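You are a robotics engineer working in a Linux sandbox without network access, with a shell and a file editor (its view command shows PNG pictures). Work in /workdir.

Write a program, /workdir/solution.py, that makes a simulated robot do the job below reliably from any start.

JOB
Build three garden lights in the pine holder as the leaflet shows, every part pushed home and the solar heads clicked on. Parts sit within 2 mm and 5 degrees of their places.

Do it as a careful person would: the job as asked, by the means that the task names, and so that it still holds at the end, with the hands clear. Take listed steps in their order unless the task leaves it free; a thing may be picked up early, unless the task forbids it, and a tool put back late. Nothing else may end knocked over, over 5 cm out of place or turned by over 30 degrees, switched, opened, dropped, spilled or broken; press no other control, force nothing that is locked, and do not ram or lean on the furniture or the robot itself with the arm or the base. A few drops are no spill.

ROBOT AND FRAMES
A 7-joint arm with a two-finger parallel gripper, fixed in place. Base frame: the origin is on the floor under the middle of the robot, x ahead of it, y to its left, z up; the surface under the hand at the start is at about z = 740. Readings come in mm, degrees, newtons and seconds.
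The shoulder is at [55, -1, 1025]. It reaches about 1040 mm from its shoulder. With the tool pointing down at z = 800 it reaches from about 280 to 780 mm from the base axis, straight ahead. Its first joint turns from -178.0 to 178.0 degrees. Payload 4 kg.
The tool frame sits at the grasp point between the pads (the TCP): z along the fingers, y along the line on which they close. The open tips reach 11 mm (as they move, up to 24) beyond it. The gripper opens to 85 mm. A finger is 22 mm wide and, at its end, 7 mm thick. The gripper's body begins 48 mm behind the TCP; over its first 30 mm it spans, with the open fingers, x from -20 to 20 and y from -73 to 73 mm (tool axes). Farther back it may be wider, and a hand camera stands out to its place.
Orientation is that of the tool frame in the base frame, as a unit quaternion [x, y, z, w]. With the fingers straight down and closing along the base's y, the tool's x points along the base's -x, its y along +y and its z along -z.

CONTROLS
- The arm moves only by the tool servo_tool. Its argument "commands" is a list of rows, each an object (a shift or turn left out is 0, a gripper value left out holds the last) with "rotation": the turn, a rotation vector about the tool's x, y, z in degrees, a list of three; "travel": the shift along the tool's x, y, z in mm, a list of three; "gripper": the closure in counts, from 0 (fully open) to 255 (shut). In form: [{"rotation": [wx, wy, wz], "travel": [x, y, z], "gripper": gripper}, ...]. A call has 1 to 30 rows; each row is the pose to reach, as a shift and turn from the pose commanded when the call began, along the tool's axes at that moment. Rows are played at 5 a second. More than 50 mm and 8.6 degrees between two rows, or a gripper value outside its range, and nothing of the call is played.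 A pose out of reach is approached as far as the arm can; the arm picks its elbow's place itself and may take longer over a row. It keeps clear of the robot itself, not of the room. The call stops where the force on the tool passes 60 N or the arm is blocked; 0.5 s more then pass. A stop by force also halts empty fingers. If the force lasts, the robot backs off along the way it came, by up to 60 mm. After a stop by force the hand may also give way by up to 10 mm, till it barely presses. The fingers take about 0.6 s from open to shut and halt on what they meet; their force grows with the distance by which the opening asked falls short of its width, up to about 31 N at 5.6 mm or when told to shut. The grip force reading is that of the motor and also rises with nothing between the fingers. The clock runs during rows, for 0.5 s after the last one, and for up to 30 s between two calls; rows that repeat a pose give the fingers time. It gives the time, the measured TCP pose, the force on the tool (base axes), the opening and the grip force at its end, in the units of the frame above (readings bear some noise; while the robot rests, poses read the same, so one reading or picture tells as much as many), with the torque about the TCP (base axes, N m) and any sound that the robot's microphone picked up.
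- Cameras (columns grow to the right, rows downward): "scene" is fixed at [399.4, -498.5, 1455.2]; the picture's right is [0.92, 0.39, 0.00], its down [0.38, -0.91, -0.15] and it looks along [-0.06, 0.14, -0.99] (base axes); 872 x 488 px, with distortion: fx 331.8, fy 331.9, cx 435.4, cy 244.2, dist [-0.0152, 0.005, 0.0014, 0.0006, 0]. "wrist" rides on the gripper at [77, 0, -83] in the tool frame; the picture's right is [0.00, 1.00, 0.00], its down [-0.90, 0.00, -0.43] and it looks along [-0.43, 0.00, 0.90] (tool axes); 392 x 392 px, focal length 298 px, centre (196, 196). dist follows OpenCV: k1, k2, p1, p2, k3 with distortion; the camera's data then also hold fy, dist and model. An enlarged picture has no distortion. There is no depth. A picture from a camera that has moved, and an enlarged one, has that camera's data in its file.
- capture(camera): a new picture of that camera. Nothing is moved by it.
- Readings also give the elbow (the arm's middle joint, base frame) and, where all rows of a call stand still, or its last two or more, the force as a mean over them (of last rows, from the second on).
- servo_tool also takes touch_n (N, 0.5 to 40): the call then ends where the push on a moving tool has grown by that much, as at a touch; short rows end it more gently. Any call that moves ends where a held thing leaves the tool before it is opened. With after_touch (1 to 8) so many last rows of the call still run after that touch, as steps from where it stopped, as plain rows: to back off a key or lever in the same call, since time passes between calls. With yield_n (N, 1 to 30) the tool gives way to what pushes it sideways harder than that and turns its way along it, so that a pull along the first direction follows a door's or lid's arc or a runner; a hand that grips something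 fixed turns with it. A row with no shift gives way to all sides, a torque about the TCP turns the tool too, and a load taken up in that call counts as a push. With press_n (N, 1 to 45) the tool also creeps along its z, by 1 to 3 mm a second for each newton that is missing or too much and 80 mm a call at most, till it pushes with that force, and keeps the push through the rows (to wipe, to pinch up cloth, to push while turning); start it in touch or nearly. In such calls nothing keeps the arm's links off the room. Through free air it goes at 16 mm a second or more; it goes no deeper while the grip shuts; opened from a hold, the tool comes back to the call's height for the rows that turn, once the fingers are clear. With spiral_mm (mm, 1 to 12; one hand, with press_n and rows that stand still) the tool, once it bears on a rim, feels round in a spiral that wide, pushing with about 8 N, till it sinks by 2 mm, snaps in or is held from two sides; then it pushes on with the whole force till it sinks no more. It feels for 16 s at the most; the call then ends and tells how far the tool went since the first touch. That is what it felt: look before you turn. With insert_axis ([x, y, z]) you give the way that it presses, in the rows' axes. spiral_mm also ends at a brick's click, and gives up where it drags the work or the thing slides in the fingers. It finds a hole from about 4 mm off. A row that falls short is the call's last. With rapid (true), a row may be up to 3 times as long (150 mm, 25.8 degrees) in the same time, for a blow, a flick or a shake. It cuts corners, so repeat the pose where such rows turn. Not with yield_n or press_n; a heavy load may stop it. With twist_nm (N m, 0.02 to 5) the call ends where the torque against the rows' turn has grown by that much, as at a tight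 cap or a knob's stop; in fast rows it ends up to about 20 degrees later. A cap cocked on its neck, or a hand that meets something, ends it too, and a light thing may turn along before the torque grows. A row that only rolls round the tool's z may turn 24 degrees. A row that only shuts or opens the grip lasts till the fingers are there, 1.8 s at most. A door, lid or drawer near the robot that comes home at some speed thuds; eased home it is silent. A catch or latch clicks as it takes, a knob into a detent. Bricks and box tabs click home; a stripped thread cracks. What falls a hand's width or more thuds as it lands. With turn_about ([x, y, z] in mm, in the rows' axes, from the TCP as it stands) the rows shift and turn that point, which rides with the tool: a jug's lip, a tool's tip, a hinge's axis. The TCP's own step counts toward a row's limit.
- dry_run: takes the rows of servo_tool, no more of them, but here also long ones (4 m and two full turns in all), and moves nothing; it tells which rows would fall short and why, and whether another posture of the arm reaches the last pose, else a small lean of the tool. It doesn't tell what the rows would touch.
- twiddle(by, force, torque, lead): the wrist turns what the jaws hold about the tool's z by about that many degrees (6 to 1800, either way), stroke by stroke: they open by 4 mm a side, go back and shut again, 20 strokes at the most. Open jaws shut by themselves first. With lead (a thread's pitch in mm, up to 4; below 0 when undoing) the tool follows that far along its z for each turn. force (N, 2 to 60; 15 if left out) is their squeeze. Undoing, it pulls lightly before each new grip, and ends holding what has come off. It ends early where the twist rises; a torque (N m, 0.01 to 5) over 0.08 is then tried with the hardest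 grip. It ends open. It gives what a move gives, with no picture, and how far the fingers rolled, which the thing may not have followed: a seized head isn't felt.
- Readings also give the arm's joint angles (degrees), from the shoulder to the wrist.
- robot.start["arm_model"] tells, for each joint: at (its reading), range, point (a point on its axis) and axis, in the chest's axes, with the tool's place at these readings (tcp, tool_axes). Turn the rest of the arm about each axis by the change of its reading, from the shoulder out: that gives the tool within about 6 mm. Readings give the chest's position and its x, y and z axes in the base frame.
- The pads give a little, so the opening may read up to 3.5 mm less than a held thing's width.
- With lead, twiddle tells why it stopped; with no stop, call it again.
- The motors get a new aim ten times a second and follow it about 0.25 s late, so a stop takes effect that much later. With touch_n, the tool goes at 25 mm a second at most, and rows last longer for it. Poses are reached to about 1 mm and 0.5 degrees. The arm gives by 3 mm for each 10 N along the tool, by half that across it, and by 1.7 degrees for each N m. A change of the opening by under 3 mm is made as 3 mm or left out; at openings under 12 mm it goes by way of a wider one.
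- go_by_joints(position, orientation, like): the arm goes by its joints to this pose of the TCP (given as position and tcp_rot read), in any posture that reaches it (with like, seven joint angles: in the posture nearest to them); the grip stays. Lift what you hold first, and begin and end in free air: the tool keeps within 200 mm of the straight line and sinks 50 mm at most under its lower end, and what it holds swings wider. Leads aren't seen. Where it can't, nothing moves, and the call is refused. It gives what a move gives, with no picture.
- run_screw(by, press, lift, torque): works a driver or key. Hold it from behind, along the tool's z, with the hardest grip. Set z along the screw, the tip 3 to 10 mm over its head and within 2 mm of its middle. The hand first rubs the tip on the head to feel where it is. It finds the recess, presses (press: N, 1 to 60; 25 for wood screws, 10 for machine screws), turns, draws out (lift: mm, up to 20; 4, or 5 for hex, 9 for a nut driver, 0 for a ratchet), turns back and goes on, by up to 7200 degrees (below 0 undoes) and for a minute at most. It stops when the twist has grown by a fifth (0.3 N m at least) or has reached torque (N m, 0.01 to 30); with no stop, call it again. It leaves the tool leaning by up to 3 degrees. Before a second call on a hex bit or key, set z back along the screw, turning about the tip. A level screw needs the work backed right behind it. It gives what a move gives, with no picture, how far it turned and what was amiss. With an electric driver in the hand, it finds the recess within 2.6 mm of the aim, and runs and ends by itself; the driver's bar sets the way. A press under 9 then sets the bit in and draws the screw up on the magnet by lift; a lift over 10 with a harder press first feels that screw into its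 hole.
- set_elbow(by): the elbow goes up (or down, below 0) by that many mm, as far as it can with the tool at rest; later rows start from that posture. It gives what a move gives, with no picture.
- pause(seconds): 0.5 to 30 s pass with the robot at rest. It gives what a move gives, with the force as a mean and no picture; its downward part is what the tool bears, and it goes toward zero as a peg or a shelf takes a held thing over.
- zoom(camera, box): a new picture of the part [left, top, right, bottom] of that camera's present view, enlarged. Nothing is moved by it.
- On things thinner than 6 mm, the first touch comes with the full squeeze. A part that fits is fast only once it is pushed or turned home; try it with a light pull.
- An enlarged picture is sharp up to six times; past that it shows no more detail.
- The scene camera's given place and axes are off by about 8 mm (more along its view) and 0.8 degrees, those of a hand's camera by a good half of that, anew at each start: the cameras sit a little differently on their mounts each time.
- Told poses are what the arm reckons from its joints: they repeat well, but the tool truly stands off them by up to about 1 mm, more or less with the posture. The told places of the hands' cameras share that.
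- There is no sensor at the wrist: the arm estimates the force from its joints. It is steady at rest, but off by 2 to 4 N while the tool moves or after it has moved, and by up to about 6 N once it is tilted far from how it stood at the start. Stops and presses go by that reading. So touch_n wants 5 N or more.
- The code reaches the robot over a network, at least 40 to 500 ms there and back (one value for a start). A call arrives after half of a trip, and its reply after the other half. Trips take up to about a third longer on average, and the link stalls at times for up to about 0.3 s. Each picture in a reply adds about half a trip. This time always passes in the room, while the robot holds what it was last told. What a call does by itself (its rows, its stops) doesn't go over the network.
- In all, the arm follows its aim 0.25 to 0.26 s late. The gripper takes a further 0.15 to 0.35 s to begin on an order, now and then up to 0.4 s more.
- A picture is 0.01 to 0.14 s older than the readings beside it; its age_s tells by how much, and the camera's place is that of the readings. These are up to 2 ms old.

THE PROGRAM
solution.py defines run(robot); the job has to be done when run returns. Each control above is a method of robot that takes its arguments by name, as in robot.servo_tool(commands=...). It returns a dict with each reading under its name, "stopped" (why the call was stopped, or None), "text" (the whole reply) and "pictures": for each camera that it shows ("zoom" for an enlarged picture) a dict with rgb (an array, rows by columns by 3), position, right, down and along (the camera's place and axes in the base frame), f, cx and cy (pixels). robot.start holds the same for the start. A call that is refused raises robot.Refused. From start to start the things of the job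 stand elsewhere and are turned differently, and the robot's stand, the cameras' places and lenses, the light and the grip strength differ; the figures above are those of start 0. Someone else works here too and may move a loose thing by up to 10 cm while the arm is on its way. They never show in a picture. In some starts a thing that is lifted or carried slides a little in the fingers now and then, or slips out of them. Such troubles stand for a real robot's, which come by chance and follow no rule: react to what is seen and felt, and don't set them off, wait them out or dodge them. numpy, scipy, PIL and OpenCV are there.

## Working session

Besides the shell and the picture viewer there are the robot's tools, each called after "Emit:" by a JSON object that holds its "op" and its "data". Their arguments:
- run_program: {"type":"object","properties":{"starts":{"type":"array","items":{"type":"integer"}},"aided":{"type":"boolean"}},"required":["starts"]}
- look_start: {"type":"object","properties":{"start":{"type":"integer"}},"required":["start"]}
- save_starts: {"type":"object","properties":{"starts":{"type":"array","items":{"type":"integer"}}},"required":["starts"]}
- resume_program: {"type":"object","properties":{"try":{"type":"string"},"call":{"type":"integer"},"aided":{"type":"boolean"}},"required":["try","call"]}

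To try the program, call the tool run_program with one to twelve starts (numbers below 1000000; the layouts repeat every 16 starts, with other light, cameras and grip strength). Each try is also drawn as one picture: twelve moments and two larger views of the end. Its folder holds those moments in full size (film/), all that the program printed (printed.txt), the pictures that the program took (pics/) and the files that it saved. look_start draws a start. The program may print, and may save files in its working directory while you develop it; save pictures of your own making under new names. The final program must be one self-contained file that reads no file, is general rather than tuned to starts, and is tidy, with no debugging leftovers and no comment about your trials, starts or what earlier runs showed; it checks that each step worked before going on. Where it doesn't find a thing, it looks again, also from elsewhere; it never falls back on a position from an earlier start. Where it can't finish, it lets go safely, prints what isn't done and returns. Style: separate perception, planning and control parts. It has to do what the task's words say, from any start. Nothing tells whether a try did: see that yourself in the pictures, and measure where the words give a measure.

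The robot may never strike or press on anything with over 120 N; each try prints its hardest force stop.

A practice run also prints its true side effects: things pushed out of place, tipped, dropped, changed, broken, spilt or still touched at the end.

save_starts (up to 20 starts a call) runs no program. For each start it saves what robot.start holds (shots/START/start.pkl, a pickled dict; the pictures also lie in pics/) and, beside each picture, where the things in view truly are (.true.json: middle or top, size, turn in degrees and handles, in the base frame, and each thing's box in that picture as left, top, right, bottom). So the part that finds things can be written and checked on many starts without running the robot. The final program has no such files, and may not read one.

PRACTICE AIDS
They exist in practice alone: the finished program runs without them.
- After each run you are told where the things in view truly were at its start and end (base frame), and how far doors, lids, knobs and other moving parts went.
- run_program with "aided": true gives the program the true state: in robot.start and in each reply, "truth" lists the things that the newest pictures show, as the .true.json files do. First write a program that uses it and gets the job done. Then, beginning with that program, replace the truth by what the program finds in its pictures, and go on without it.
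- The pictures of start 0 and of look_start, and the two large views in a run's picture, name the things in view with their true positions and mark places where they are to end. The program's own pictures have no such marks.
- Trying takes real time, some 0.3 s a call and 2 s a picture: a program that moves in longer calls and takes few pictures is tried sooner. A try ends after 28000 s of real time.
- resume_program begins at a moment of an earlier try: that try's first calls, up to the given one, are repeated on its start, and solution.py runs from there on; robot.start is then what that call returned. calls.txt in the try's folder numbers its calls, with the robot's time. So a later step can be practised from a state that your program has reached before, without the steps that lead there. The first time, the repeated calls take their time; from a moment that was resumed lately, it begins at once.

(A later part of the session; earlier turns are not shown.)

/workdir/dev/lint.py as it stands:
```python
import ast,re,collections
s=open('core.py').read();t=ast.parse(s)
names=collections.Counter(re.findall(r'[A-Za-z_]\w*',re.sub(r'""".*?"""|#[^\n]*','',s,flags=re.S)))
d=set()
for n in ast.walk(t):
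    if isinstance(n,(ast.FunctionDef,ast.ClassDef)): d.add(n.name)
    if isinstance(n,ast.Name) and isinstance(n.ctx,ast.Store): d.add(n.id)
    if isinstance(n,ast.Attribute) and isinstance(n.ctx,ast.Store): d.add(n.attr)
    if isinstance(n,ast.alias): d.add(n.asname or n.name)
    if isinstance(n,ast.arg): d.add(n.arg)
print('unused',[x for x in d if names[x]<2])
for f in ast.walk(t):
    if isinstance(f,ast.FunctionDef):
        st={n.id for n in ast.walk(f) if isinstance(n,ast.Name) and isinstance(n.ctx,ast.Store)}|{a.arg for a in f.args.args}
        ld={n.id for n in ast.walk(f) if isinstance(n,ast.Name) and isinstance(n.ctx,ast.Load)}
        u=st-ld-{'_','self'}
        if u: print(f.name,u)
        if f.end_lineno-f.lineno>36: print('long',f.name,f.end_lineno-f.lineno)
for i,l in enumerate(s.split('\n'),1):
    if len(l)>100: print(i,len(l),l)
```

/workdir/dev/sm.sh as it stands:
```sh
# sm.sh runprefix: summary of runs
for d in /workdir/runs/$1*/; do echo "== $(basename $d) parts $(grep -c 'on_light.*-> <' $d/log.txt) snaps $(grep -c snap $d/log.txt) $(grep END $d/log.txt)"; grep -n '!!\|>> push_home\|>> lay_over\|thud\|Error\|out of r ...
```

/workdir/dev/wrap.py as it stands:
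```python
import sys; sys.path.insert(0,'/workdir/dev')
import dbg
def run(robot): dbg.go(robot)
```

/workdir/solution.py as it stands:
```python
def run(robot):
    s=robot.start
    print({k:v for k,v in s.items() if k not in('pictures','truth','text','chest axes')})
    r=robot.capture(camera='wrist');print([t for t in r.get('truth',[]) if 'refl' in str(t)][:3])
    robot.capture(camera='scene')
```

```bash
kill -- -$(cat /tmp/bash_jobs.1000/36bedee6f4ce/pid); cd /workdir/dev; python3 lint.py; cp wrap.py ../solution.py
```

```text
unused []
long calibrate 39
```

Emit:
{"op": "run_program", "data": {"starts": [121,122,123,124,125,126,127,128,130,131,133,135], "aided": true}}

```text
start 121: the program ran to its end; ended at 3263 s after 1163 calls; force stops 0; side effects: pl dish on the floor; picture: runs/034_start121/film.png
truly, at the start (base frame, mm): ground spike middle [703.0, -22.0, 773.0], turned -132.0 degrees; steel stem middle [807.0, -117.0, 802.0], turned -132.0 degrees; reflector base middle [381.0, -693.0, 777.0], turned -74.0 degrees; ribbed lens middle [428.0, -554.0, 762.0], turned 45.0 degrees; ground spike middle [656.0, -74.0, 773.0], turned -132.0 degrees; steel stem middle [760.0, -168.0, 802.0], turned -132.0 degrees; reflector base middle [25.0, -676.0, 777.0], turned -122.0 degrees; ribbed lens middle [101.0, -482.0, 762.0], turned 17.0 degrees; ground spike middle [609.0, -126.0, 773.0], turned -132.0 degrees; steel stem middle [713.0, -220.0, 802.0], turned -132.0 degrees; reflector base middle [279.0, -438.0, 777.0], turned 2.0 degrees; ribbed lens middle [118.0, -729.0, 762.0], turned 133.0 degrees; solar head middle [359.0, -262.0, 750.0], turned 86.0 degrees; solar head middle [487.0, -471.0, 750.0], turned -8.0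 degrees; solar head middle [207.0, -497.0, 750.0], turned -130.0 degrees
truly, at the end (base frame, mm): steel stem middle [541.0, -314.0, 870.0], turned -146.0 degrees; reflector base middle [541.0, -315.0, 935.0], turned -41.0 degrees; ribbed lens middle [428.0, -554.0, 762.0], turned 45.0 degrees; steel stem middle [463.0, -392.0, 870.0], turned -156.0 degrees; reflector base middle [464.0, -392.0, 935.0], turned 145.0 degrees; ribbed lens middle [101.0, -482.0, 762.0], turned 17.0 degrees; steel stem middle [385.0, -470.0, 870.0], turned -177.0 degrees; ribbed lens middle [118.0, -729.0, 762.0], turned 133.0 degrees; solar head middle [359.0, -262.0, 750.0], turned 86.0 degrees; solar head middle [487.0, -471.0, 750.0], turned -8.0 degrees; solar head middle [207.0, -497.0, 750.0], turned -130.0 degrees
Setback: the arm was stopped on its way.
Setback: the reflector base is not where it was.
Setback: the reflector base is not on the light.
Setback: no reflector base could be gripped.
Setback: no reflector base could be gripped.
Setback: no reflector base could be gripped.
Setback: no reflector base could be gripped.
Setback: no reflector base could be gripped.
Setback: no reflector base could be gripped.
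Setback: no reflector base could be gripped.
Setback: no reflector base could be gripped.
Setback: no reflector base could be gripped.
Setback: no reflector base could be gripped.
~~~~~^^
  File "/workdir/dev/core.py", line 2150, in build
    worked = self.attempt(self.advance if worked else self.recover)
  File "/workdir/dev/core.py", line 2140, in attempt
    step()
    ~~~~^^
  File "/workdir/dev/dbg.py", line 24, in g
    if R.rec>MAXREC: raise RuntimeError('too many setbacks')
                     ^^^^^^^^^^^^^^^^^^^^^^^^^^^^^^^^^^^^^^^
RuntimeError: too many setbacks

start 122: the program ran to its end; ended at 1350 s after 729 calls; force stops 0; side effects: none; picture: runs/034_start122/film.png
truly, at the start (base frame, mm): ground spike middle [519.0, 367.0, 773.0], turned -84.0 degrees; steel stem middle [659.0, 381.0, 802.0], turned -84.0 degrees; reflector base middle [425.0, -194.0, 777.0], turned 158.0 degrees; ribbed lens middle [727.0, -344.0, 762.0], turned 92.0 degrees; ground spike middle [526.0, 297.0, 773.0], turned -84.0 degrees; steel stem middle [666.0, 311.0, 802.0], turned -84.0 degrees; reflector base middle [444.0, -474.0, 777.0], turned -50.0 degrees; ribbed lens middle [503.0, 35.0, 762.0], turned -34.0 degrees; ground spike middle [533.0, 228.0, 773.0], turned -84.0 degrees; steel stem middle [673.0, 241.0, 802.0], turned -84.0 degrees; reflector base middle [560.0, -273.0, 777.0], turned 55.0 degrees; ribbed lens middle [490.0, -388.0, 762.0], turned -121.0 degrees; solar head middle [528.0, -61.0, 750.0], turned 38.0 degrees; solar head middle [508.0, -177.0, 750.0], turned -175.0 degrees; solar head middle [555.0, -516.0, 750.0], turned 113.0 degrees; dish block middle [650.0, -320.0, 751.0], turned -90.0 degrees
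truly, at the end (base frame, mm): ground spike middle [605.0, 110.0, 794.0], turned 130.0 degrees; steel stem middle [605.0, 110.0, 870.0], turned -95.0 degrees; reflector base middle [605.0, 0.0, 935.0], turned -171.0 degrees; ribbed lens middle [605.0, -110.0, 963.0], turned 108.0 degrees; ground spike middle [604.0, 0.0, 794.0], turned -33.0 degrees; steel stem middle [604.0, 0.0, 870.0], turned -111.0 degrees; reflector base middle [605.0, -110.0, 935.0], turned -20.0 degrees; ribbed lens middle [605.0, 110.0, 963.0], turned -152.0 degrees; ground spike middle [604.0, -110.0, 794.0], turned 175.0 degrees; steel stem middle [604.0, -110.0, 870.0], turned -146.0 degrees; reflector base middle [605.0, 110.0, 935.0], turned 102.0 degrees; ribbed lens middle [605.0, 0.0, 963.0], turned -76.0 degrees; solar head middle [605.0, 110.0, 990.0], turned 90.0 degrees; solar head middle [605.0, 0.0, 990.0], turned -90.0 degrees; solar head middle [605.0, -110.0, 990.0], turned 91.0 degrees
The lights are built.

start 123: the program ran to its end; ended at 1134 s after 775 calls; force stops 0; side effects: none; picture: runs/034_start123/film.png
truly, at the start (base frame, mm): ground spike middle [462.0, 560.0, 773.0], turned -88.0 degrees; steel stem middle [602.0, 564.0, 802.0], turned -88.0 degrees; reflector base middle [616.0, 118.0, 777.0], turned 120.0 degrees; ribbed lens middle [383.0, -290.0, 762.0], turned 122.0 degrees; ground spike middle [464.0, 490.0, 773.0], turned -88.0 degrees; steel stem middle [604.0, 494.0, 802.0], turned -88.0 degrees; reflector base middle [761.0, -43.0, 777.0], turned 178.0 degrees; ribbed lens middle [500.0, -205.0, 762.0], turned 95.0 degrees; ground spike middle [466.0, 420.0, 773.0], turned -88.0 degrees; steel stem middle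 [607.0, 424.0, 802.0], turned -88.0 degrees; reflector base middle [688.0, -163.0, 777.0], turned 86.0 degrees; ribbed lens middle [482.0, -297.0, 762.0], turned 121.0 degrees; solar head middle [525.0, -91.0, 750.0], turned 97.0 degrees; solar head middle [459.0, 11.0, 750.0], turned 161.0 degrees; solar head middle [364.0, -157.0, 750.0], turned -108.0 degrees; parts board middle [519.0, 491.0, 756.0], turned -88.0 degrees
truly, at the end (base frame, mm): ground spike middle [555.0, 40.0, 794.0], turned 143.0 degrees; steel stem middle [555.0, 260.0, 870.0], turned -104.0 degrees; reflector base middle [555.0, 260.0, 935.0], turned 179.0 degrees; ribbed lens middle [555.0, 260.0, 964.0], turned -164.0 degrees; ground spike middle [555.0, 150.0, 794.0], turned -145.0 degrees; steel stem middle [555.0, 150.0, 870.0], turned -119.0 degrees; reflector base middle [555.0, 40.0, 935.0], turned 179.0 degrees; ribbed lens middle [555.0, 150.0, 964.0], turned 142.0 degrees; steel stem middle [555.0, 40.0, 870.0], turned -133.0 degrees; reflector base middle [555.0, 150.0, 935.0], turned 117.0 degrees; ribbed lens middle [556.0, 40.0, 963.0], turned 160.0 degrees; solar head middle [556.0, 40.0, 990.0], turned 90.0 degrees; solar head middle [555.0, 261.0, 990.0], turned -89.0 degrees; solar head middle [555.0, 150.0, 990.0], turned -90.0 degrees
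Setback: the solar head is not between the fingers.
The lights are built.

start 124: the program ran to its end; ended at 1133 s after 706 calls; force stops 0; side effects: none; picture: runs/034_start124/film.png
truly, at the start (base frame, mm): ground spike middle [476.0, 398.0, 773.0], turned -86.0 degrees; steel stem middle [616.0, 409.0, 802.0], turned -86.0 degrees; reflector base middle [630.0, 31.0, 777.0], turned 164.0 degrees; ribbed lens middle [381.0, -276.0, 762.0], turned -162.0 degrees; ground spike middle [481.0, 328.0, 773.0], turned -86.0 degrees; steel stem middle [621.0, 339.0, 802.0], turned -86.0 degrees; reflector base middle [618.0, -119.0, 777.0], turned 36.0 degrees; ribbed lens middle [747.0, -233.0, 762.0], turned 132.0 degrees; ground spike middle [487.0, 258.0, 773.0], turned -86.0 degrees; steel stem middle [627.0, 269.0, 802.0], turned -86.0 degrees; reflector base middle [477.0, -300.0, 777.0], turned 9.0 degrees; ribbed lens middle [529.0, -434.0, 762.0], turned 82.0 degrees; solar head middle [361.0, -22.0, 750.0], turned -159.0 degrees; solar head middle [426.0, -526.0, 750.0], turned 40.0 degrees; solar head middle [420.0, -136.0, 750.0], turned 90.0 degrees; parts board middle [536.0, 333.0, 756.0], turned -86.0 degrees
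truly, at the end (base frame, mm): ground spike middle [555.0, 0.0, 794.0], turned 125.0 degrees; steel stem middle [555.0, 110.0, 870.0], turned -97.0 degrees; reflector base middle [555.0, 0.0, 935.0], turned 167.0 degrees; ribbed lens middle [555.0, 110.0, 964.0], turned -101.0 degrees; steel stem middle [555.0, -110.0, 870.0], turned -127.0 degrees; reflector base middle [555.0, 110.0, 935.0], turned 52.0 degrees; ribbed lens middle [555.0, -110.0, 963.0], turned 131.0 degrees; ground spike middle [555.0, -110.0, 794.0], turned -52.0 degrees; steel stem middle [555.0, 0.0, 870.0], turned -108.0 degrees; reflector base middle [555.0, -110.0, 935.0], turned 25.0 degrees; ribbed lens middle [555.0, 0.0, 963.0], turned 99.0 degrees; solar head middle [555.0, -110.0, 990.0], turned -90.0 degrees; solar head middle [555.0, 110.0, 990.0], turned 90.0 degrees; solar head middle [555.0, 0.0, 990.0], turned 90.0 degrees
The lights are built.

start 125: the program ran to its end; ended at 1162 s after 725 calls; force stops 0; side effects: none; picture: runs/034_start125/film.png
truly, at the start (base frame, mm): ground spike middle [529.0, -71.0, 773.0], turned -137.0 degrees; steel stem middle [624.0, -175.0, 802.0], turned -137.0 degrees; reflector base middle [226.0, -481.0, 777.0], turned 102.0 degrees; ribbed lens middle [-1.0, -727.0, 762.0], turned 107.0 degrees; ground spike middle [477.0, -119.0, 773.0], turned -137.0 degrees; steel stem middle [572.0, -222.0, 802.0], turned -137.0 degrees; reflector base middle [331.0, -734.0, 777.0], turned 46.0 degrees; ribbed lens middle [180.0, -391.0, 762.0], turned 143.0 degrees; ground spike middle [425.0, -166.0, 773.0], turned -137.0 degrees; steel stem middle [520.0, -270.0, 802.0], turned -137.0 degrees; reflector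 base middle [7.0, -592.0, 777.0], turned -155.0 degrees; ribbed lens middle [326.0, -618.0, 762.0], turned -45.0 degrees; solar head middle [408.0, -568.0, 750.0], turned 68.0 degrees; solar head middle [-126.0, -709.0, 750.0], turned 129.0 degrees; solar head middle [95.0, -453.0, 750.0], turned 108.0 degrees; parts board middle [515.0, -160.0, 756.0], turned -137.0 degrees
truly, at the end (base frame, mm): ground spike middle [244.0, -540.0, 794.0], turned 30.0 degrees; steel stem middle [244.0, -540.0, 870.0], turned 162.0 degrees; reflector base middle [400.0, -385.0, 935.0], turned -122.0 degrees; ribbed lens middle [245.0, -541.0, 964.0], turned 122.0 degrees; steel stem middle [322.0, -463.0, 870.0], turned 177.0 degrees; reflector base middle [244.0, -540.0, 935.0], turned 31.0 degrees; ribbed lens middle [400.0, -385.0, 964.0], turned 180.0 degrees; ground spike middle [400.0, -385.0, 794.0], turned 12.0 degrees; steel stem middle [400.0, -385.0, 870.0], turned -151.0 degrees; reflector base middle [322.0, -463.0, 935.0], turned -125.0 degrees; ribbed lens middle [322.0, -463.0, 963.0], turned -45.0 degrees; solar head middle [400.0, -385.0, 990.0], turned 46.0 degrees; solar head middle [245.0, -541.0, 990.0], turned -135.0 degrees; solar head middle [323.0, -463.0, 990.0], turned -135.0 degrees
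Setback: the arm could not rise.
The lights are built.

start 126: the program ran to its end; ended at 1067 s after 736 calls; force stops 0; side effects: none; picture: runs/034_start126/film.png
truly, at the start (base frame, mm): ground spike middle [701.0, 3.0, 773.0], turned -153.0 degrees; steel stem middle [766.0, -122.0, 802.0], turned -153.0 degrees; reflector base middle [481.0, -607.0, 777.0], turned -27.0 degrees; ribbed lens middle [100.0, -615.0, 762.0], turned -120.0 degrees; ground spike middle [639.0, -29.0, 773.0], turned -153.0 degrees; steel stem middle [704.0, -154.0, 802.0], turned -153.0 degrees; reflector base middle [383.0, -315.0, 777.0], turned -32.0 degrees; ribbed lens middle [294.0, -273.0, 762.0], turned 6.0 degrees; ground spike middle [577.0, -62.0, 773.0], turned -153.0 degrees; steel stem middle [641.0, -186.0, 802.0], turned -153.0 degrees; reflector base middle [168.0, -708.0, 777.0], turned -136.0 degrees; ribbed lens middle [224.0, -442.0, 762.0], turned -39.0 degrees; solar head middle [93.0, -442.0, 750.0], turned -28.0 degrees; solar head middle [64.0, -705.0, 750.0], turned 127.0 degrees; solar head middle [176.0, -329.0, 750.0], turned 163.0 degrees; parts board middle [664.0, -79.0, 756.0], turned -153.0 degrees
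truly, at the end (base frame, mm): ground spike middle [351.0, -435.0, 794.0], turned 9.0 degrees; steel stem middle [505.0, -279.0, 870.0], turned -166.0 degrees; reflector base middle [351.0, -435.0, 935.0], turned -27.0 degrees; ribbed lens middle [506.0, -279.0, 964.0], turned -59.0 degrees; ground spike middle [428.0, -357.0, 794.0], turned 73.0 degrees; steel stem middle [351.0, -435.0, 870.0], turned 163.0 degrees; reflector base middle [505.0, -279.0, 935.0], turned -32.0 degrees; ribbed lens middle [428.0, -357.0, 963.0], turned 5.0 degrees; ground spike middle [505.0, -279.0, 794.0], turned 33.0 degrees; steel stem middle [428.0, -357.0, 870.0], turned 177.0 degrees; reflector base middle [428.0, -357.0, 935.0], turned -106.0 degrees; ribbed lens middle [351.0, -435.0, 963.0], turned -40.0 degrees; solar head middle [506.0, -279.0, 990.0], turned 45.0 degrees; solar head middle [351.0, -435.0, 990.0], turned -135.0 degrees; solar head middle [428.0, -356.0, 990.0], turned -135.0 degrees
The lights are built.

start 127: the program ran to its end; ended at 1026 s after 684 calls; force stops 0; side effects: none; picture: runs/034_start127/film.png
truly, at the start (base frame, mm): ground spike middle [400.0, 231.0, 773.0], turned -71.0 degrees; steel stem middle [532.0, 277.0, 802.0], turned -71.0 degrees; reflector base middle [450.0, -459.0, 777.0], turned -55.0 degrees; ribbed lens middle [373.0, -324.0, 762.0], turned -7.0 degrees; ground spike middle [423.0, 165.0, 773.0], turned -71.0 degrees; steel stem middle [556.0, 211.0, 802.0], turned -71.0 degrees; reflector base middle [474.0, -217.0, 777.0], turned 38.0 degrees; ribbed lens middle [377.0, -201.0, 762.0], turned 138.0 degrees; ground spike middle [447.0, 99.0, 773.0], turned -71.0 degrees;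 steel stem middle [579.0, 145.0, 802.0], turned -71.0 degrees; reflector base middle [729.0, -459.0, 777.0], turned -120.0 degrees; ribbed lens middle [493.0, -297.0, 762.0], turned 79.0 degrees; solar head middle [518.0, -613.0, 750.0], turned -68.0 degrees; solar head middle [648.0, -162.0, 750.0], turned -124.0 degrees; solar head middle [755.0, -346.0, 750.0], turned 47.0 degrees; parts board middle [476.0, 183.0, 756.0], turned -71.0 degrees
truly, at the end (base frame, mm): ground spike middle [554.0, -149.0, 794.0], turned -32.0 degrees; steel stem middle [555.0, -260.0, 870.0], turned -147.0 degrees; reflector base middle [555.0, -149.0, 935.0], turned -21.0 degrees; ribbed lens middle [555.0, -149.0, 963.0], turned 26.0 degrees; ground spike middle [555.0, -260.0, 794.0], turned -31.0 degrees; steel stem middle [554.0, -40.0, 870.0], turned -102.0 degrees; reflector base middle [555.0, -40.0, 935.0], turned -156.0 degrees; ribbed lens middle [555.0, -260.0, 963.0], turned 135.0 degrees; ground spike middle [554.0, -40.0, 794.0], turned 10.0 degrees; steel stem middle [554.0, -149.0, 870.0], turned -67.0 degrees; reflector base middle [555.0, -260.0, 935.0], turned -138.0 degrees; ribbed lens middle [555.0, -40.0, 963.0], turned -175.0 degrees; solar head middle [555.0, -150.0, 990.0], turned -90.0 degrees; solar head middle [555.0, -40.0, 990.0], turned -90.0 degrees; solar head middle [556.0, -260.0, 990.0], turned 90.0 degrees
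The lights are built.

start 128: the program ran to its end; ended at 1470 s after 773 calls; force stops 0; side effects: none; picture: runs/034_start128/film.png
truly, at the start (base frame, mm): ground spike middle [599.0, -77.0, 773.0], turned -121.0 degrees; steel stem middle [720.0, -150.0, 802.0], turned -121.0 degrees; reflector base middle [213.0, -381.0, 777.0], turned 116.0 degrees; ribbed lens middle [137.0, -705.0, 762.0], turned 10.0 degrees; ground spike middle [563.0, -137.0, 773.0], turned -121.0 degrees; steel stem middle [684.0, -210.0, 802.0], turned -121.0 degrees; reflector base middle [70.0, -815.0, 777.0], turned -115.0 degrees; ribbed lens middle [314.0, -446.0, 762.0], turned -134.0 degrees; ground spike middle [527.0, -198.0, 773.0], turned -121.0 degrees; steel stem middle [648.0, -270.0, 802.0], turned -121.0 degrees; reflector base middle [425.0, -699.0, 777.0], turned 94.0 degrees; ribbed lens middle [139.0, -522.0, 762.0], turned 150.0 degrees; solar head middle [419.0, -289.0, 750.0], turned -151.0 degrees; solar head middle [-57.0, -720.0, 750.0], turned -79.0 degrees; solar head middle [65.0, -610.0, 750.0], turned 93.0 degrees; parts board middle [611.0, -166.0, 756.0], turned -121.0 degrees
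truly, at the end (base frame, mm): ground spike middle [470.0, -386.0, 794.0], turned 165.0 degrees; steel stem middle [315.0, -541.0, 870.0], turned 172.0 degrees; reflector base middle [470.0, -386.0, 935.0], turned 145.0 degrees; ribbed lens middle [315.0, -540.0, 963.0], turned 43.0 degrees; ground spike middle [393.0, -463.0, 794.0], turned -77.0 degrees; steel stem middle [393.0, -463.0, 870.0], turned 178.0 degrees; reflector base middle [393.0, -463.0, 935.0], turned -72.0 degrees; ribbed lens middle [470.0, -386.0, 963.0], turned 105.0 degrees; ground spike middle [315.0, -541.0, 794.0], turned 124.0 degrees; steel stem middle [470.0, -386.0, 870.0], turned -137.0 degrees; reflector base middle [315.0, -541.0, 935.0], turned 81.0 degrees; ribbed lens middle [393.0, -463.0, 963.0], turned 165.0 degrees; solar head middle [471.0, -386.0, 990.0], turned -135.0 degrees; solar head middle [315.0, -540.0, 990.0], turned 45.0 degrees; solar head middle [393.0, -463.0, 990.0], turned 45.0 degrees
Setback: the arm was stopped on its way.
The lights are built.

start 130: the program ran to its end; ended at 1167 s after 716 calls; force stops 0; side effects: none; picture: runs/034_start130/film.png
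truly, at the start (base frame, mm): ground spike middle [515.0, -60.0, 773.0], turned -122.0 degrees; steel stem middle [635.0, -134.0, 802.0], turned -122.0 degrees; reflector base middle [169.0, -534.0, 777.0], turned 80.0 degrees; ribbed lens middle [191.0, -318.0, 762.0], turned 32.0 degrees; ground spike middle [479.0, -119.0, 773.0], turned -122.0 degrees; steel stem middle [598.0, -193.0, 802.0], turned -122.0 degrees; reflector base middle [409.0, -657.0, 777.0], turned -66.0 degrees; ribbed lens middle [99.0, -414.0, 762.0], turned 20.0 degrees; ground spike middle [442.0, -179.0, 773.0], turned -122.0 degrees; steel stem middle [561.0, -253.0, 802.0], turned -122.0 degrees; reflector base middle [238.0, -716.0, 777.0], turned 109.0 degrees; ribbed lens middle [-82.0, -606.0, 762.0], turned 149.0 degrees; solar head middle [264.0, -370.0, 750.0], turned -145.0 degrees; solar head middle [34.0, -504.0, 750.0], turned 159.0 degrees; solar head middle [-90.0, -718.0, 750.0], turned -26.0 degrees; parts board middle [526.0, -148.0, 756.0], turned -122.0 degrees
truly, at the end (base frame, mm): ground spike middle [244.0, -541.0, 794.0], turned -87.0 degrees; steel stem middle [244.0, -541.0, 870.0], turned 163.0 degrees; reflector base middle [400.0, -385.0, 935.0], turned -110.0 degrees; ribbed lens middle [244.0, -541.0, 963.0], turned 31.0 degrees; ground spike middle [400.0, -385.0, 794.0], turned 13.0 degrees; steel stem middle [322.0, -462.0, 870.0], turned 179.0 degrees; reflector base middle [244.0, -541.0, 935.0], turned -82.0 degrees; ribbed lens middle [322.0, -463.0, 963.0], turned 49.0 degrees; ground spike middle [322.0, -462.0, 794.0], turned -81.0 degrees; steel stem middle [400.0, -385.0, 870.0], turned -136.0 degrees; reflector base middle [322.0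, -463.0, 935.0], turned 124.0 degrees; ribbed lens middle [400.0, -385.0, 963.0], turned -151.0 degrees; solar head middle [400.0, -385.0, 990.0], turned 45.0 degrees; solar head middle [323.0, -463.0, 990.0], turned -135.0 degrees; solar head middle [245.0, -541.0, 990.0], turned 45.0 degrees
The lights are built.

start 131: the program ran to its end; ended at 1155 s after 729 calls; force stops 0; side effects: none; picture: runs/034_start131/film.png
truly, at the start (base frame, mm): ground spike middle [665.0, -54.0, 773.0], turned -130.0 degrees; steel stem middle [773.0, -143.0, 802.0], turned -130.0 degrees; reflector base middle [306.0, -323.0, 777.0], turned -126.0 degrees; ribbed lens middle [271.0, -460.0, 762.0], turned -127.0 degrees; ground spike middle [620.0, -108.0, 773.0], turned -130.0 degrees; steel stem middle [729.0, -197.0, 802.0], turned -130.0 degrees; reflector base middle [297.0, -784.0, 777.0], turned 73.0 degrees; ribbed lens middle [179.0, -431.0, 762.0], turned -133.0 degrees; ground spike middle [576.0, -162.0, 773.0], turned -130.0 degrees; steel stem middle [684.0, -251.0, 802.0], turned -130.0 degrees; reflector base middle [244.0, -570.0, 777.0], turned 133.0 degrees; ribbed lens middle [113.0, -608.0, 762.0], turned 13.0 degrees; solar head middle [549.0, -541.0, 750.0], turned 11.0 degrees; solar head middle [455.0, -589.0, 750.0], turned -29.0 degrees; solar head middle [62.0, -703.0, 750.0], turned 170.0 degrees
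truly, at the end (base frame, mm): ground spike middle [383.0, -308.0, 750.0], turned -134.0 degrees; steel stem middle [507.0, -348.0, 865.0], turned -154.0 degrees; reflector base middle [427.0, -428.0, 935.0], turned -109.0 degrees; ribbed lens middle [507.0, -348.0, 958.0], turned -23.0 degrees; ground spike middle [427.0, -428.0, 794.0], turned 14.0 degrees; steel stem middle [427.0, -428.0, 870.0], turned -149.0 degrees; reflector base middle [350.0, -505.0, 935.0], turned 104.0 degrees; ribbed lens middle [427.0, -428.0, 963.0], turned -97.0 degrees; ground spike middle [350.0, -505.0, 794.0], turned 137.0 degrees; steel stem middle [350.0, -505.0, 870.0], turned -170.0 degrees; reflector base middle [507.0, -348.0, 930.0], turned 162.0 degrees; ribbed lens middle [350.0, -505.0, 964.0], turned 45.0 degrees; solar head middle [427.0, -428.0, 990.0], turned 46.0 degrees; solar head middle [350.0, -505.0, 990.0], turned 45.0 degrees; solar head middle [507.0, -349.0, 986.0], turned -135.0 degrees
Setback: the ground spike is not on the light.
The lights are built.

start 133: the program ran to its end; ended at 1147 s after 720 calls; force stops 0; side effects: none; picture: runs/034_start133/film.png
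truly, at the start (base frame, mm): ground spike middle [504.0, 363.0, 773.0], turned -91.0 degrees; steel stem middle [644.0, 360.0, 802.0], turned -91.0 degrees; reflector base middle [824.0, -370.0, 777.0], turned 107.0 degrees; ribbed lens middle [424.0, -227.0, 762.0], turned -75.0 degrees; ground spike middle [502.0, 293.0, 773.0], turned -91.0 degrees; steel stem middle [642.0, 290.0, 802.0], turned -91.0 degrees; reflector base middle [663.0, -121.0, 777.0], turned 126.0 degrees; ribbed lens middle [549.0, -91.0, 762.0], turned 11.0 degrees; ground spike middle [500.0, 223.0, 773.0], turned -91.0 degrees; steel stem middle [641.0, 220.0, 802.0], turned -91.0 degrees; reflector base middle [564.0, -322.0, 777.0], turned 12.0 degrees; ribbed lens middle [543.0, -205.0, 762.0], turned -166.0 degrees; solar head middle [423.0, -426.0, 750.0], turned -134.0 degrees; solar head middle [543.0, -527.0, 750.0], turned 91.0 degrees; solar head middle [447.0, -107.0, 750.0], turned 64.0 degrees
truly, at the end (base frame, mm): ground spike middle [605.0, -160.0, 794.0], turned 88.0 degrees; steel stem middle [605.0, 60.0, 870.0], turned -121.0 degrees; reflector base middle [605.0, -160.0, 935.0], turned 136.0 degrees; ribbed lens middle [605.0, -160.0, 963.0], turned -60.0 degrees; ground spike middle [605.0, -51.0, 794.0], turned 60.0 degrees; steel stem middle [605.0, -160.0, 870.0], turned -137.0 degrees; reflector base middle [605.0, 60.0, 935.0], turned 142.0 degrees; ribbed lens middle [605.0, 60.0, 963.0], turned 12.0 degrees; ground spike middle [605.0, 60.0, 794.0], turned -150.0 degrees; steel stem middle [605.0, -51.0, 870.0], turned -107.0 degrees; reflector base middle [605.0, -50.0, 935.0], turned 42.0 degrees; ribbed lens middle [605.0, -50.0, 964.0], turned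 -76.0 degrees; solar head middle [605.0, -50.0, 990.0], turned -90.0 degrees; solar head middle [605.0, -160.0, 990.0], turned 90.0 degrees; solar head middle [605.0, 60.0, 990.0], turned 90.0 degrees
The lights are built.

start 135: the program ran to its end; ended at 1087 s after 785 calls; force stops 0; side effects: none; picture: runs/034_start135/film.png
truly, at the start (base frame, mm): ground spike middle [552.0, -194.0, 773.0], turned -124.0 degrees; steel stem middle [669.0, -271.0, 802.0], turned -124.0 degrees; reflector base middle [33.0, -841.0, 777.0], turned -105.0 degrees; ribbed lens middle [275.0, -410.0, 762.0], turned 161.0 degrees; ground spike middle [513.0, -252.0, 773.0], turned -124.0 degrees; steel stem middle [631.0, -330.0, 802.0], turned -124.0 degrees; reflector base middle [338.0, -672.0, 777.0], turned 21.0 degrees; ribbed lens middle [171.0, -625.0, 762.0], turned -165.0 degrees; ground spike middle [475.0, -310.0, 773.0], turned -124.0 degrees; steel stem middle [592.0, -388.0, 802.0], turned -124.0 degrees; reflector base middle [376.0, -863.0, 777.0], turned -92.0 degrees; ribbed lens middle [188.0, -449.0, 762.0], turned 114.0 degrees; solar head middle [68.0, -648.0, 750.0], turned 38.0 degrees; solar head middle [131.0, -705.0, 750.0], turned 134.0 degrees; solar head middle [-45.0, -733.0, 750.0], turned 179.0 degrees; parts board middle [560.0, -283.0, 756.0], turned -124.0 degrees
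truly, at the end (base frame, mm): ground spike middle [393.0, -534.0, 794.0], turned -52.0 degrees; steel stem middle [393.0, -534.0, 870.0], turned 177.0 degrees; reflector base middle [471.0, -456.0, 935.0], turned -57.0 degrees; ribbed lens middle [392.0, -534.0, 963.0], turned 163.0 degrees; ground spike middle [315.0, -611.0, 794.0], turned 102.0 degrees; steel stem middle [471.0, -456.0, 870.0], turned -137.0 degrees; reflector base middle [315.0, -611.0, 935.0], turned 38.0 degrees; ribbed lens middle [315.0, -611.0, 963.0], turned -150.0 degrees; ground spike middle [471.0, -456.0, 794.0], turned 122.0 degrees; steel stem middle [315.0, -611.0, 870.0], turned -167.0 degrees; reflector base middle [392.0, -534.0, 935.0], turned -60.0 degrees; ribbed lens middle [471.0, -456.0, 963.0], turned 147.0 degrees; solar head middle [392.0, -534.0, 990.0], turned 45.0 degrees; solar head middle [471.0, -456.0, 990.0], turned -135.0 degrees; solar head middle [315.0, -611.0, 990.0], turned -135.0 degrees
The lights are built.
```

```bash
cd /workdir/dev; cat ln.sh; sh sm.sh 034_start131; n=$(grep -n '!! finish' ../runs/034_start131/log.txt | head -1 | cut -d: -f1); sed -n "$((n-42)),$((n+22))p" ../runs/034_start131/log.txt | cut -c1-175 | grep -v ' pause '
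```

```text
# ln.sh run from to : condensed raw lines
sed -n "$2,$3p" /workdir/runs/$1/log.txt | grep -v 'pause\|^>> choose' | sed -E 's/<light[^>]*>//; s/servo_ comma=/r/; s/ t [0-9.]+ \[/ [/; s/ g [0-9.]+ q/ q/; s/(in_hand) <[^>]*> ->/\1/; s/, /,/g; s/ +/ /g' | cut -c1-${4:-150}
== 034_start131 parts 16 snaps 3 END real 1069 sim 1154.8
226:!! finish the ground spike is not on the light
734:>> push_home  <head m[ 506.9 -347.2  985.6] t0.2 y125> 30
#167 go_by_ t 297.0 [681.8, -82.8, 898.5] F [1.5, -0.3, 0.6] o 22.9 g 35.4 q [-8, 34, 0, 114, 2, -15, 37]  
#168 go_by_ t 299.3 [637.1, -200.7, 914.8] F [0.5, -1.3, 2.3] o 22.9 g 36.3 q [-11, 34, 1, 124, -23, -36, 23]  
#169 go_by_ t 301.4 [497.9, -335.3, 939.6] F [1.3, -2.2, 2.3] o 22.6 g 35.9 q [-14, 35, 4, 133, -47, -57, 9]  
#170 go_by_ t 302.6 [497.7, -335.3, 908.1] F [0.3, -2.1, 2.7] o 22.6 g 35.5 q [-18, 41, -2, 133, -46, -63, 6]  
  = in_hand <spike m[-16.3  -0.1  25.4] t113.3 y0> -> <spike m[-11.8  -0.2  29.2] t127.6 y0>   0.6s
#173 servo_ comma=6 t 306.7 [498.6, -336.0, 904.2] F [0.1, -2.7, 1.8] o 22.6 g 35.7 q [-21, 32, 0, 126, -55, -37, 23]  
#175 servo_ comma=2 t 308.9 [498.1, -336.3, 901.4] F [0.9, -2.2, 1.4] o 22.6 g 35.9 q [-21, 32, 1, 126, -55, -37, 23]  
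#177 servo_ comma=2 t 311.3 [498.3, -335.0, 898.4] F [0.4, -2.2, 3.1] o 22.6 g 36.1 q [-21, 32, 0, 126, -55, -38, 22]  
#179 servo_ comma=29 touch=7.0 t 314.9 [499.2, -336.0, 891.6] F [0.1, -1.5, 2.2] o 22.6 g 35.5 q [-21, 34, 0, 126, -53, -38, 20] stopped in row 8: the force on the tool change
#180 servo_ comma=4 t 316.4 [498.4, -335.0, 898.3] F [0.9, -2.6, 0.4] o 22.6 g 36.2 q [-21, 32, 1, 126, -54, -38, 22]  
  = in_hand <spike m[-11.8  -0.2  29.2] t127.6 y0> -> <spike m[-11.1  -0.1  34.5] t131.3 y0>   0.5s
#183 servo_ comma=3 t 319.7 [497.0, -334.0, 900.7] F [0.7, -1.8, 1.6] o 22.6 g 36.0 q [-20, 30, 3, 124, -61, -30, 29]  
#185 servo_ comma=2 t 322.0 [497.5, -333.6, 901.9] F [0.7, -1.9, 1.7] o 22.6 g 35.5 q [-20, 30, 3, 124, -60, -30, 29]  
#187 servo_ comma=29 touch=7.0 t 325.8 [497.9, -333.6, 890.3] F [0.6, -2.3, 1.7] o 22.6 g 36.0 q [-21, 32, 2, 125, -57, -31, 26] stopped in row 9: the force on the tool change
#188 servo_ comma=4 t 327.4 [496.8, -333.7, 902.6] F [0.3, -2.6, 0.7] o 22.6 g 35.8 q [-20, 30, 4, 124, -60, -30, 29]  
  = in_hand <spike m[-11.1  -0.1  34.5] t131.3 y0> -> <spike m[-13.2  -0.1  36.3] t129.3 y0>   0.5s
#191 servo_ comma=3 t 330.7 [499.3, -336.9, 903.4] F [0.1, -2.4, 1.6] o 22.6 g 35.7 q [-20, 31, 3, 125, -58, -33, 26]  
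#193 servo_ comma=2 t 333.0 [499.6, -336.4, 904.4] F [0.7, -1.8, 1.2] o 22.6 g 36.0 q [-20, 31, 3, 125, -58, -33, 26]  
#195 servo_ comma=30 touch=7.0 t 336.9 [499.3, -337.0, 890.1] F [0.7, -1.8, 2.1] o 22.6 g 35.3 q [-21, 33, 2, 125, -55, -35, 22] stopped in row 10: the force on the tool chang
#196 servo_ comma=4 t 338.4 [499.4, -337.1, 904.5] F [0.5, -2.0, 0.1] o 22.6 g 35.6 q [-20, 31, 3, 125, -58, -32, 26]  
  = in_hand <spike m[-13.2  -0.1  36.3] t129.3 y0> -> <spike m[-12.9  -0.1  36.4] t129.3 y0>   0.5s
#199 servo_ comma=4 t 341.9 [494.1, -327.7, 904.8] F [0.7, -3.6, 1.2] o 22.6 g 35.6 q [-19, 30, 3, 126, -58, -34, 25]  
#201 servo_ comma=29 touch=7.0 t 347.9 [493.6, -327.4, 864.4] F [1.0, -2.5, 1.3] o 22.6 g 35.5 q [-20, 37, 1, 128, -50, -40, 16] stopped in row 21: the force on the tool chang
  = insert <light[ 506.4 -349.7  815.3] 0> -60.0 -> True  2.4s
>> let_go 
#202 servo_ comma=3 t 349.6 [493.6, -327.5, 864.6] F [1.0, -2.5, 1.3] o 40.3 g 0.0 q [-20, 37, 1, 128, -50, -40, 16]  
#203 servo_ comma=8 t 351.9 [494.1, -327.4, 945.3] F [0.7, -2.9, 0.0] o 40.3 g 0.0 q [-14, 24, 8, 125, -68, -28, 37]  
  = on_light <light[ 506.4 -349.7  815.3] 0> -> None spike0:0.39 0.3s
>> finish <light[ 506.4 -349.7  815.3] 0> None
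!! finish the ground spike is not on the light
>> recover 
#206 servo_ comma=8 t 356.1 [493.5, -326.9, 1025.0] F [0.7, -2.0, 0.6] o 40.3 g 0.0 q [-12, 14, 11, 118, -99, -27, 72]  
>> inspect <light[ 506.4 -349.7  815.3] 0>
#207 go_by_ t 358.3 [545.7, -332.3, 1066.7] F [-0.5, -1.9, 1.7] o 40.3 g 0.0 q [-12, 15, 12, 117, -74, -24, 47]  
#208 go_by_ t 360.4 [594.5, -316.8, 1096.2] F [-0.3, -3.2, 1.6] o 40.3 g 0.0 q [-13, 15, 11, 116, -50, -21, 24]  
#209 go_by_ t 362.6 [632.4, -289.0, 1109.1] F [0.0, -1.4, 2.8] o 40.3 g 0.0 q [-14, 16, 10, 114, -25, -18, -1]  
#210 go_by_ t 364.7 [655.3, -260.6, 1105.6] F [0.0, -1.4, 3.2] o 40.3 g 0.1 q [-17, 17, 8, 112, -2, -15, -23]  
#211 go_by_ t 367.1 [641.9, -310.5, 1037.4] F [1.3, -0.8, 2.0] o 40.3 g 0.1 q [-22, 23, 6, 97, 0, 14, -19]  
#212 go_by_ t 371.3 [506.6, -349.9, 993.6] F [1.5, 0.6, -0.1] o 40.3 g 0.1 q [-37, 38, 2, 62, -2, 80, -6]  
#213 servo_ comma=3 t 373.0 [506.7, -349.8, 994.0] F [0.9, -0.9, -0.4] o 85.1 g 0.0 q [-37, 38, 2, 62, -2, 80, -6]  
  = on_light <light[ 506.4 -349.7  815.3] 0> -> <spike m[ 511.3 -354.5  792.8] t0.0 y-88> spike0:0.47 0.2s
  = inspect <light[ 506.4 -349.7  815.3] 0> -> <spike m[ 511.3 -354.5  792.8] t0.0 y-88>  0.3s
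>> finish <light[ 506.4 -349.7  815.3] 0> <spike m[ 511.3 -354.5  792.8] t0.0 y-88>
>> fetch <light[ 351.1 -505.6  815.3] 1>
  = next_grasp <light[ 351.1 -505.6  815.3] 1> -> <hold c1 <[ 685.  -250.6  847. ] yaw-15 lean0> <stem m[ 685.  -250.7  802. ] t0.1 y72>>  2.1s
#216 servo_ comma=3 t 379.0 [506.7, -349.8, 994.0] F [1.1, -0.9, -0.6] o 37.7 g 0.1 q [-37, 38, 2, 62, -2, 80, -6]  
#217 go_by_ t 381.3 [685.1, -250.8, 926.7] F [0.4, 0.1, 0.0] o 37.7 g 0.1 q [-22, 59, 0, 32, 0, 89, 7]  
  = locate <stem m[ 685.  -250.7  802. ] t0.1 y72> -> <stem m[ 684.3 -251.   801.9] t0.3 y133> stem0:0.75 0.1s
#220 servo_ comma=5 t 384.6 [684.1, -251.3, 891.5] F [1.1, -0.9, 1.0] o 37.7 g 0.0 q [-22, 59, 0, 39, 0, 82, 7]  
```

```bash
cd /workdir/dev; wc -l src/*.py; ls
```

```text
   330 src/a_geometry.py
   782 src/b_perception.py
   522 src/c_planning.py
   148 src/d_control.py
   376 src/e_job.py
  2158 total
__pycache__
benches.pkl
build.sh
c117.py
cal0.npy
cal0.py
core.py
dbg.py
dr.py
dr.sh
ed.py
ev.py
ex.py
geo.py
gj.py
hy.py
idl.py
ih.py
ih2.py
ih3.py
ins.py
ir.py
ir.sh
ir2.py
ir3.py
ir_cases.pkl
irv.py
jam.py
jam2.py
jams.pkl
keep
kin.py
lg.sh
lint.py
ln.sh
mont.py
mt.py
mv.py
nb.py
pm.py
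ps.py
ps2.py
ps2.sh
pv.py
rec.py
rf.py
rf2.py
rp.py
sc.py
sc2.py
sc3.py
sc4.py
sc5.py
sc6.py
sc7.py
shp.py
sl.sh
sl2.py
sm.sh
src
st.py
sv.py
t1.py
t2.py
t3.py
te.py
ul.py
ul2.py
ul3.py
up.py
v1.py
viz.py
wrap.py
wrap_m.py
wrap_n.py
wrap_p.py
wrap_s.py
wrap_u.py
```

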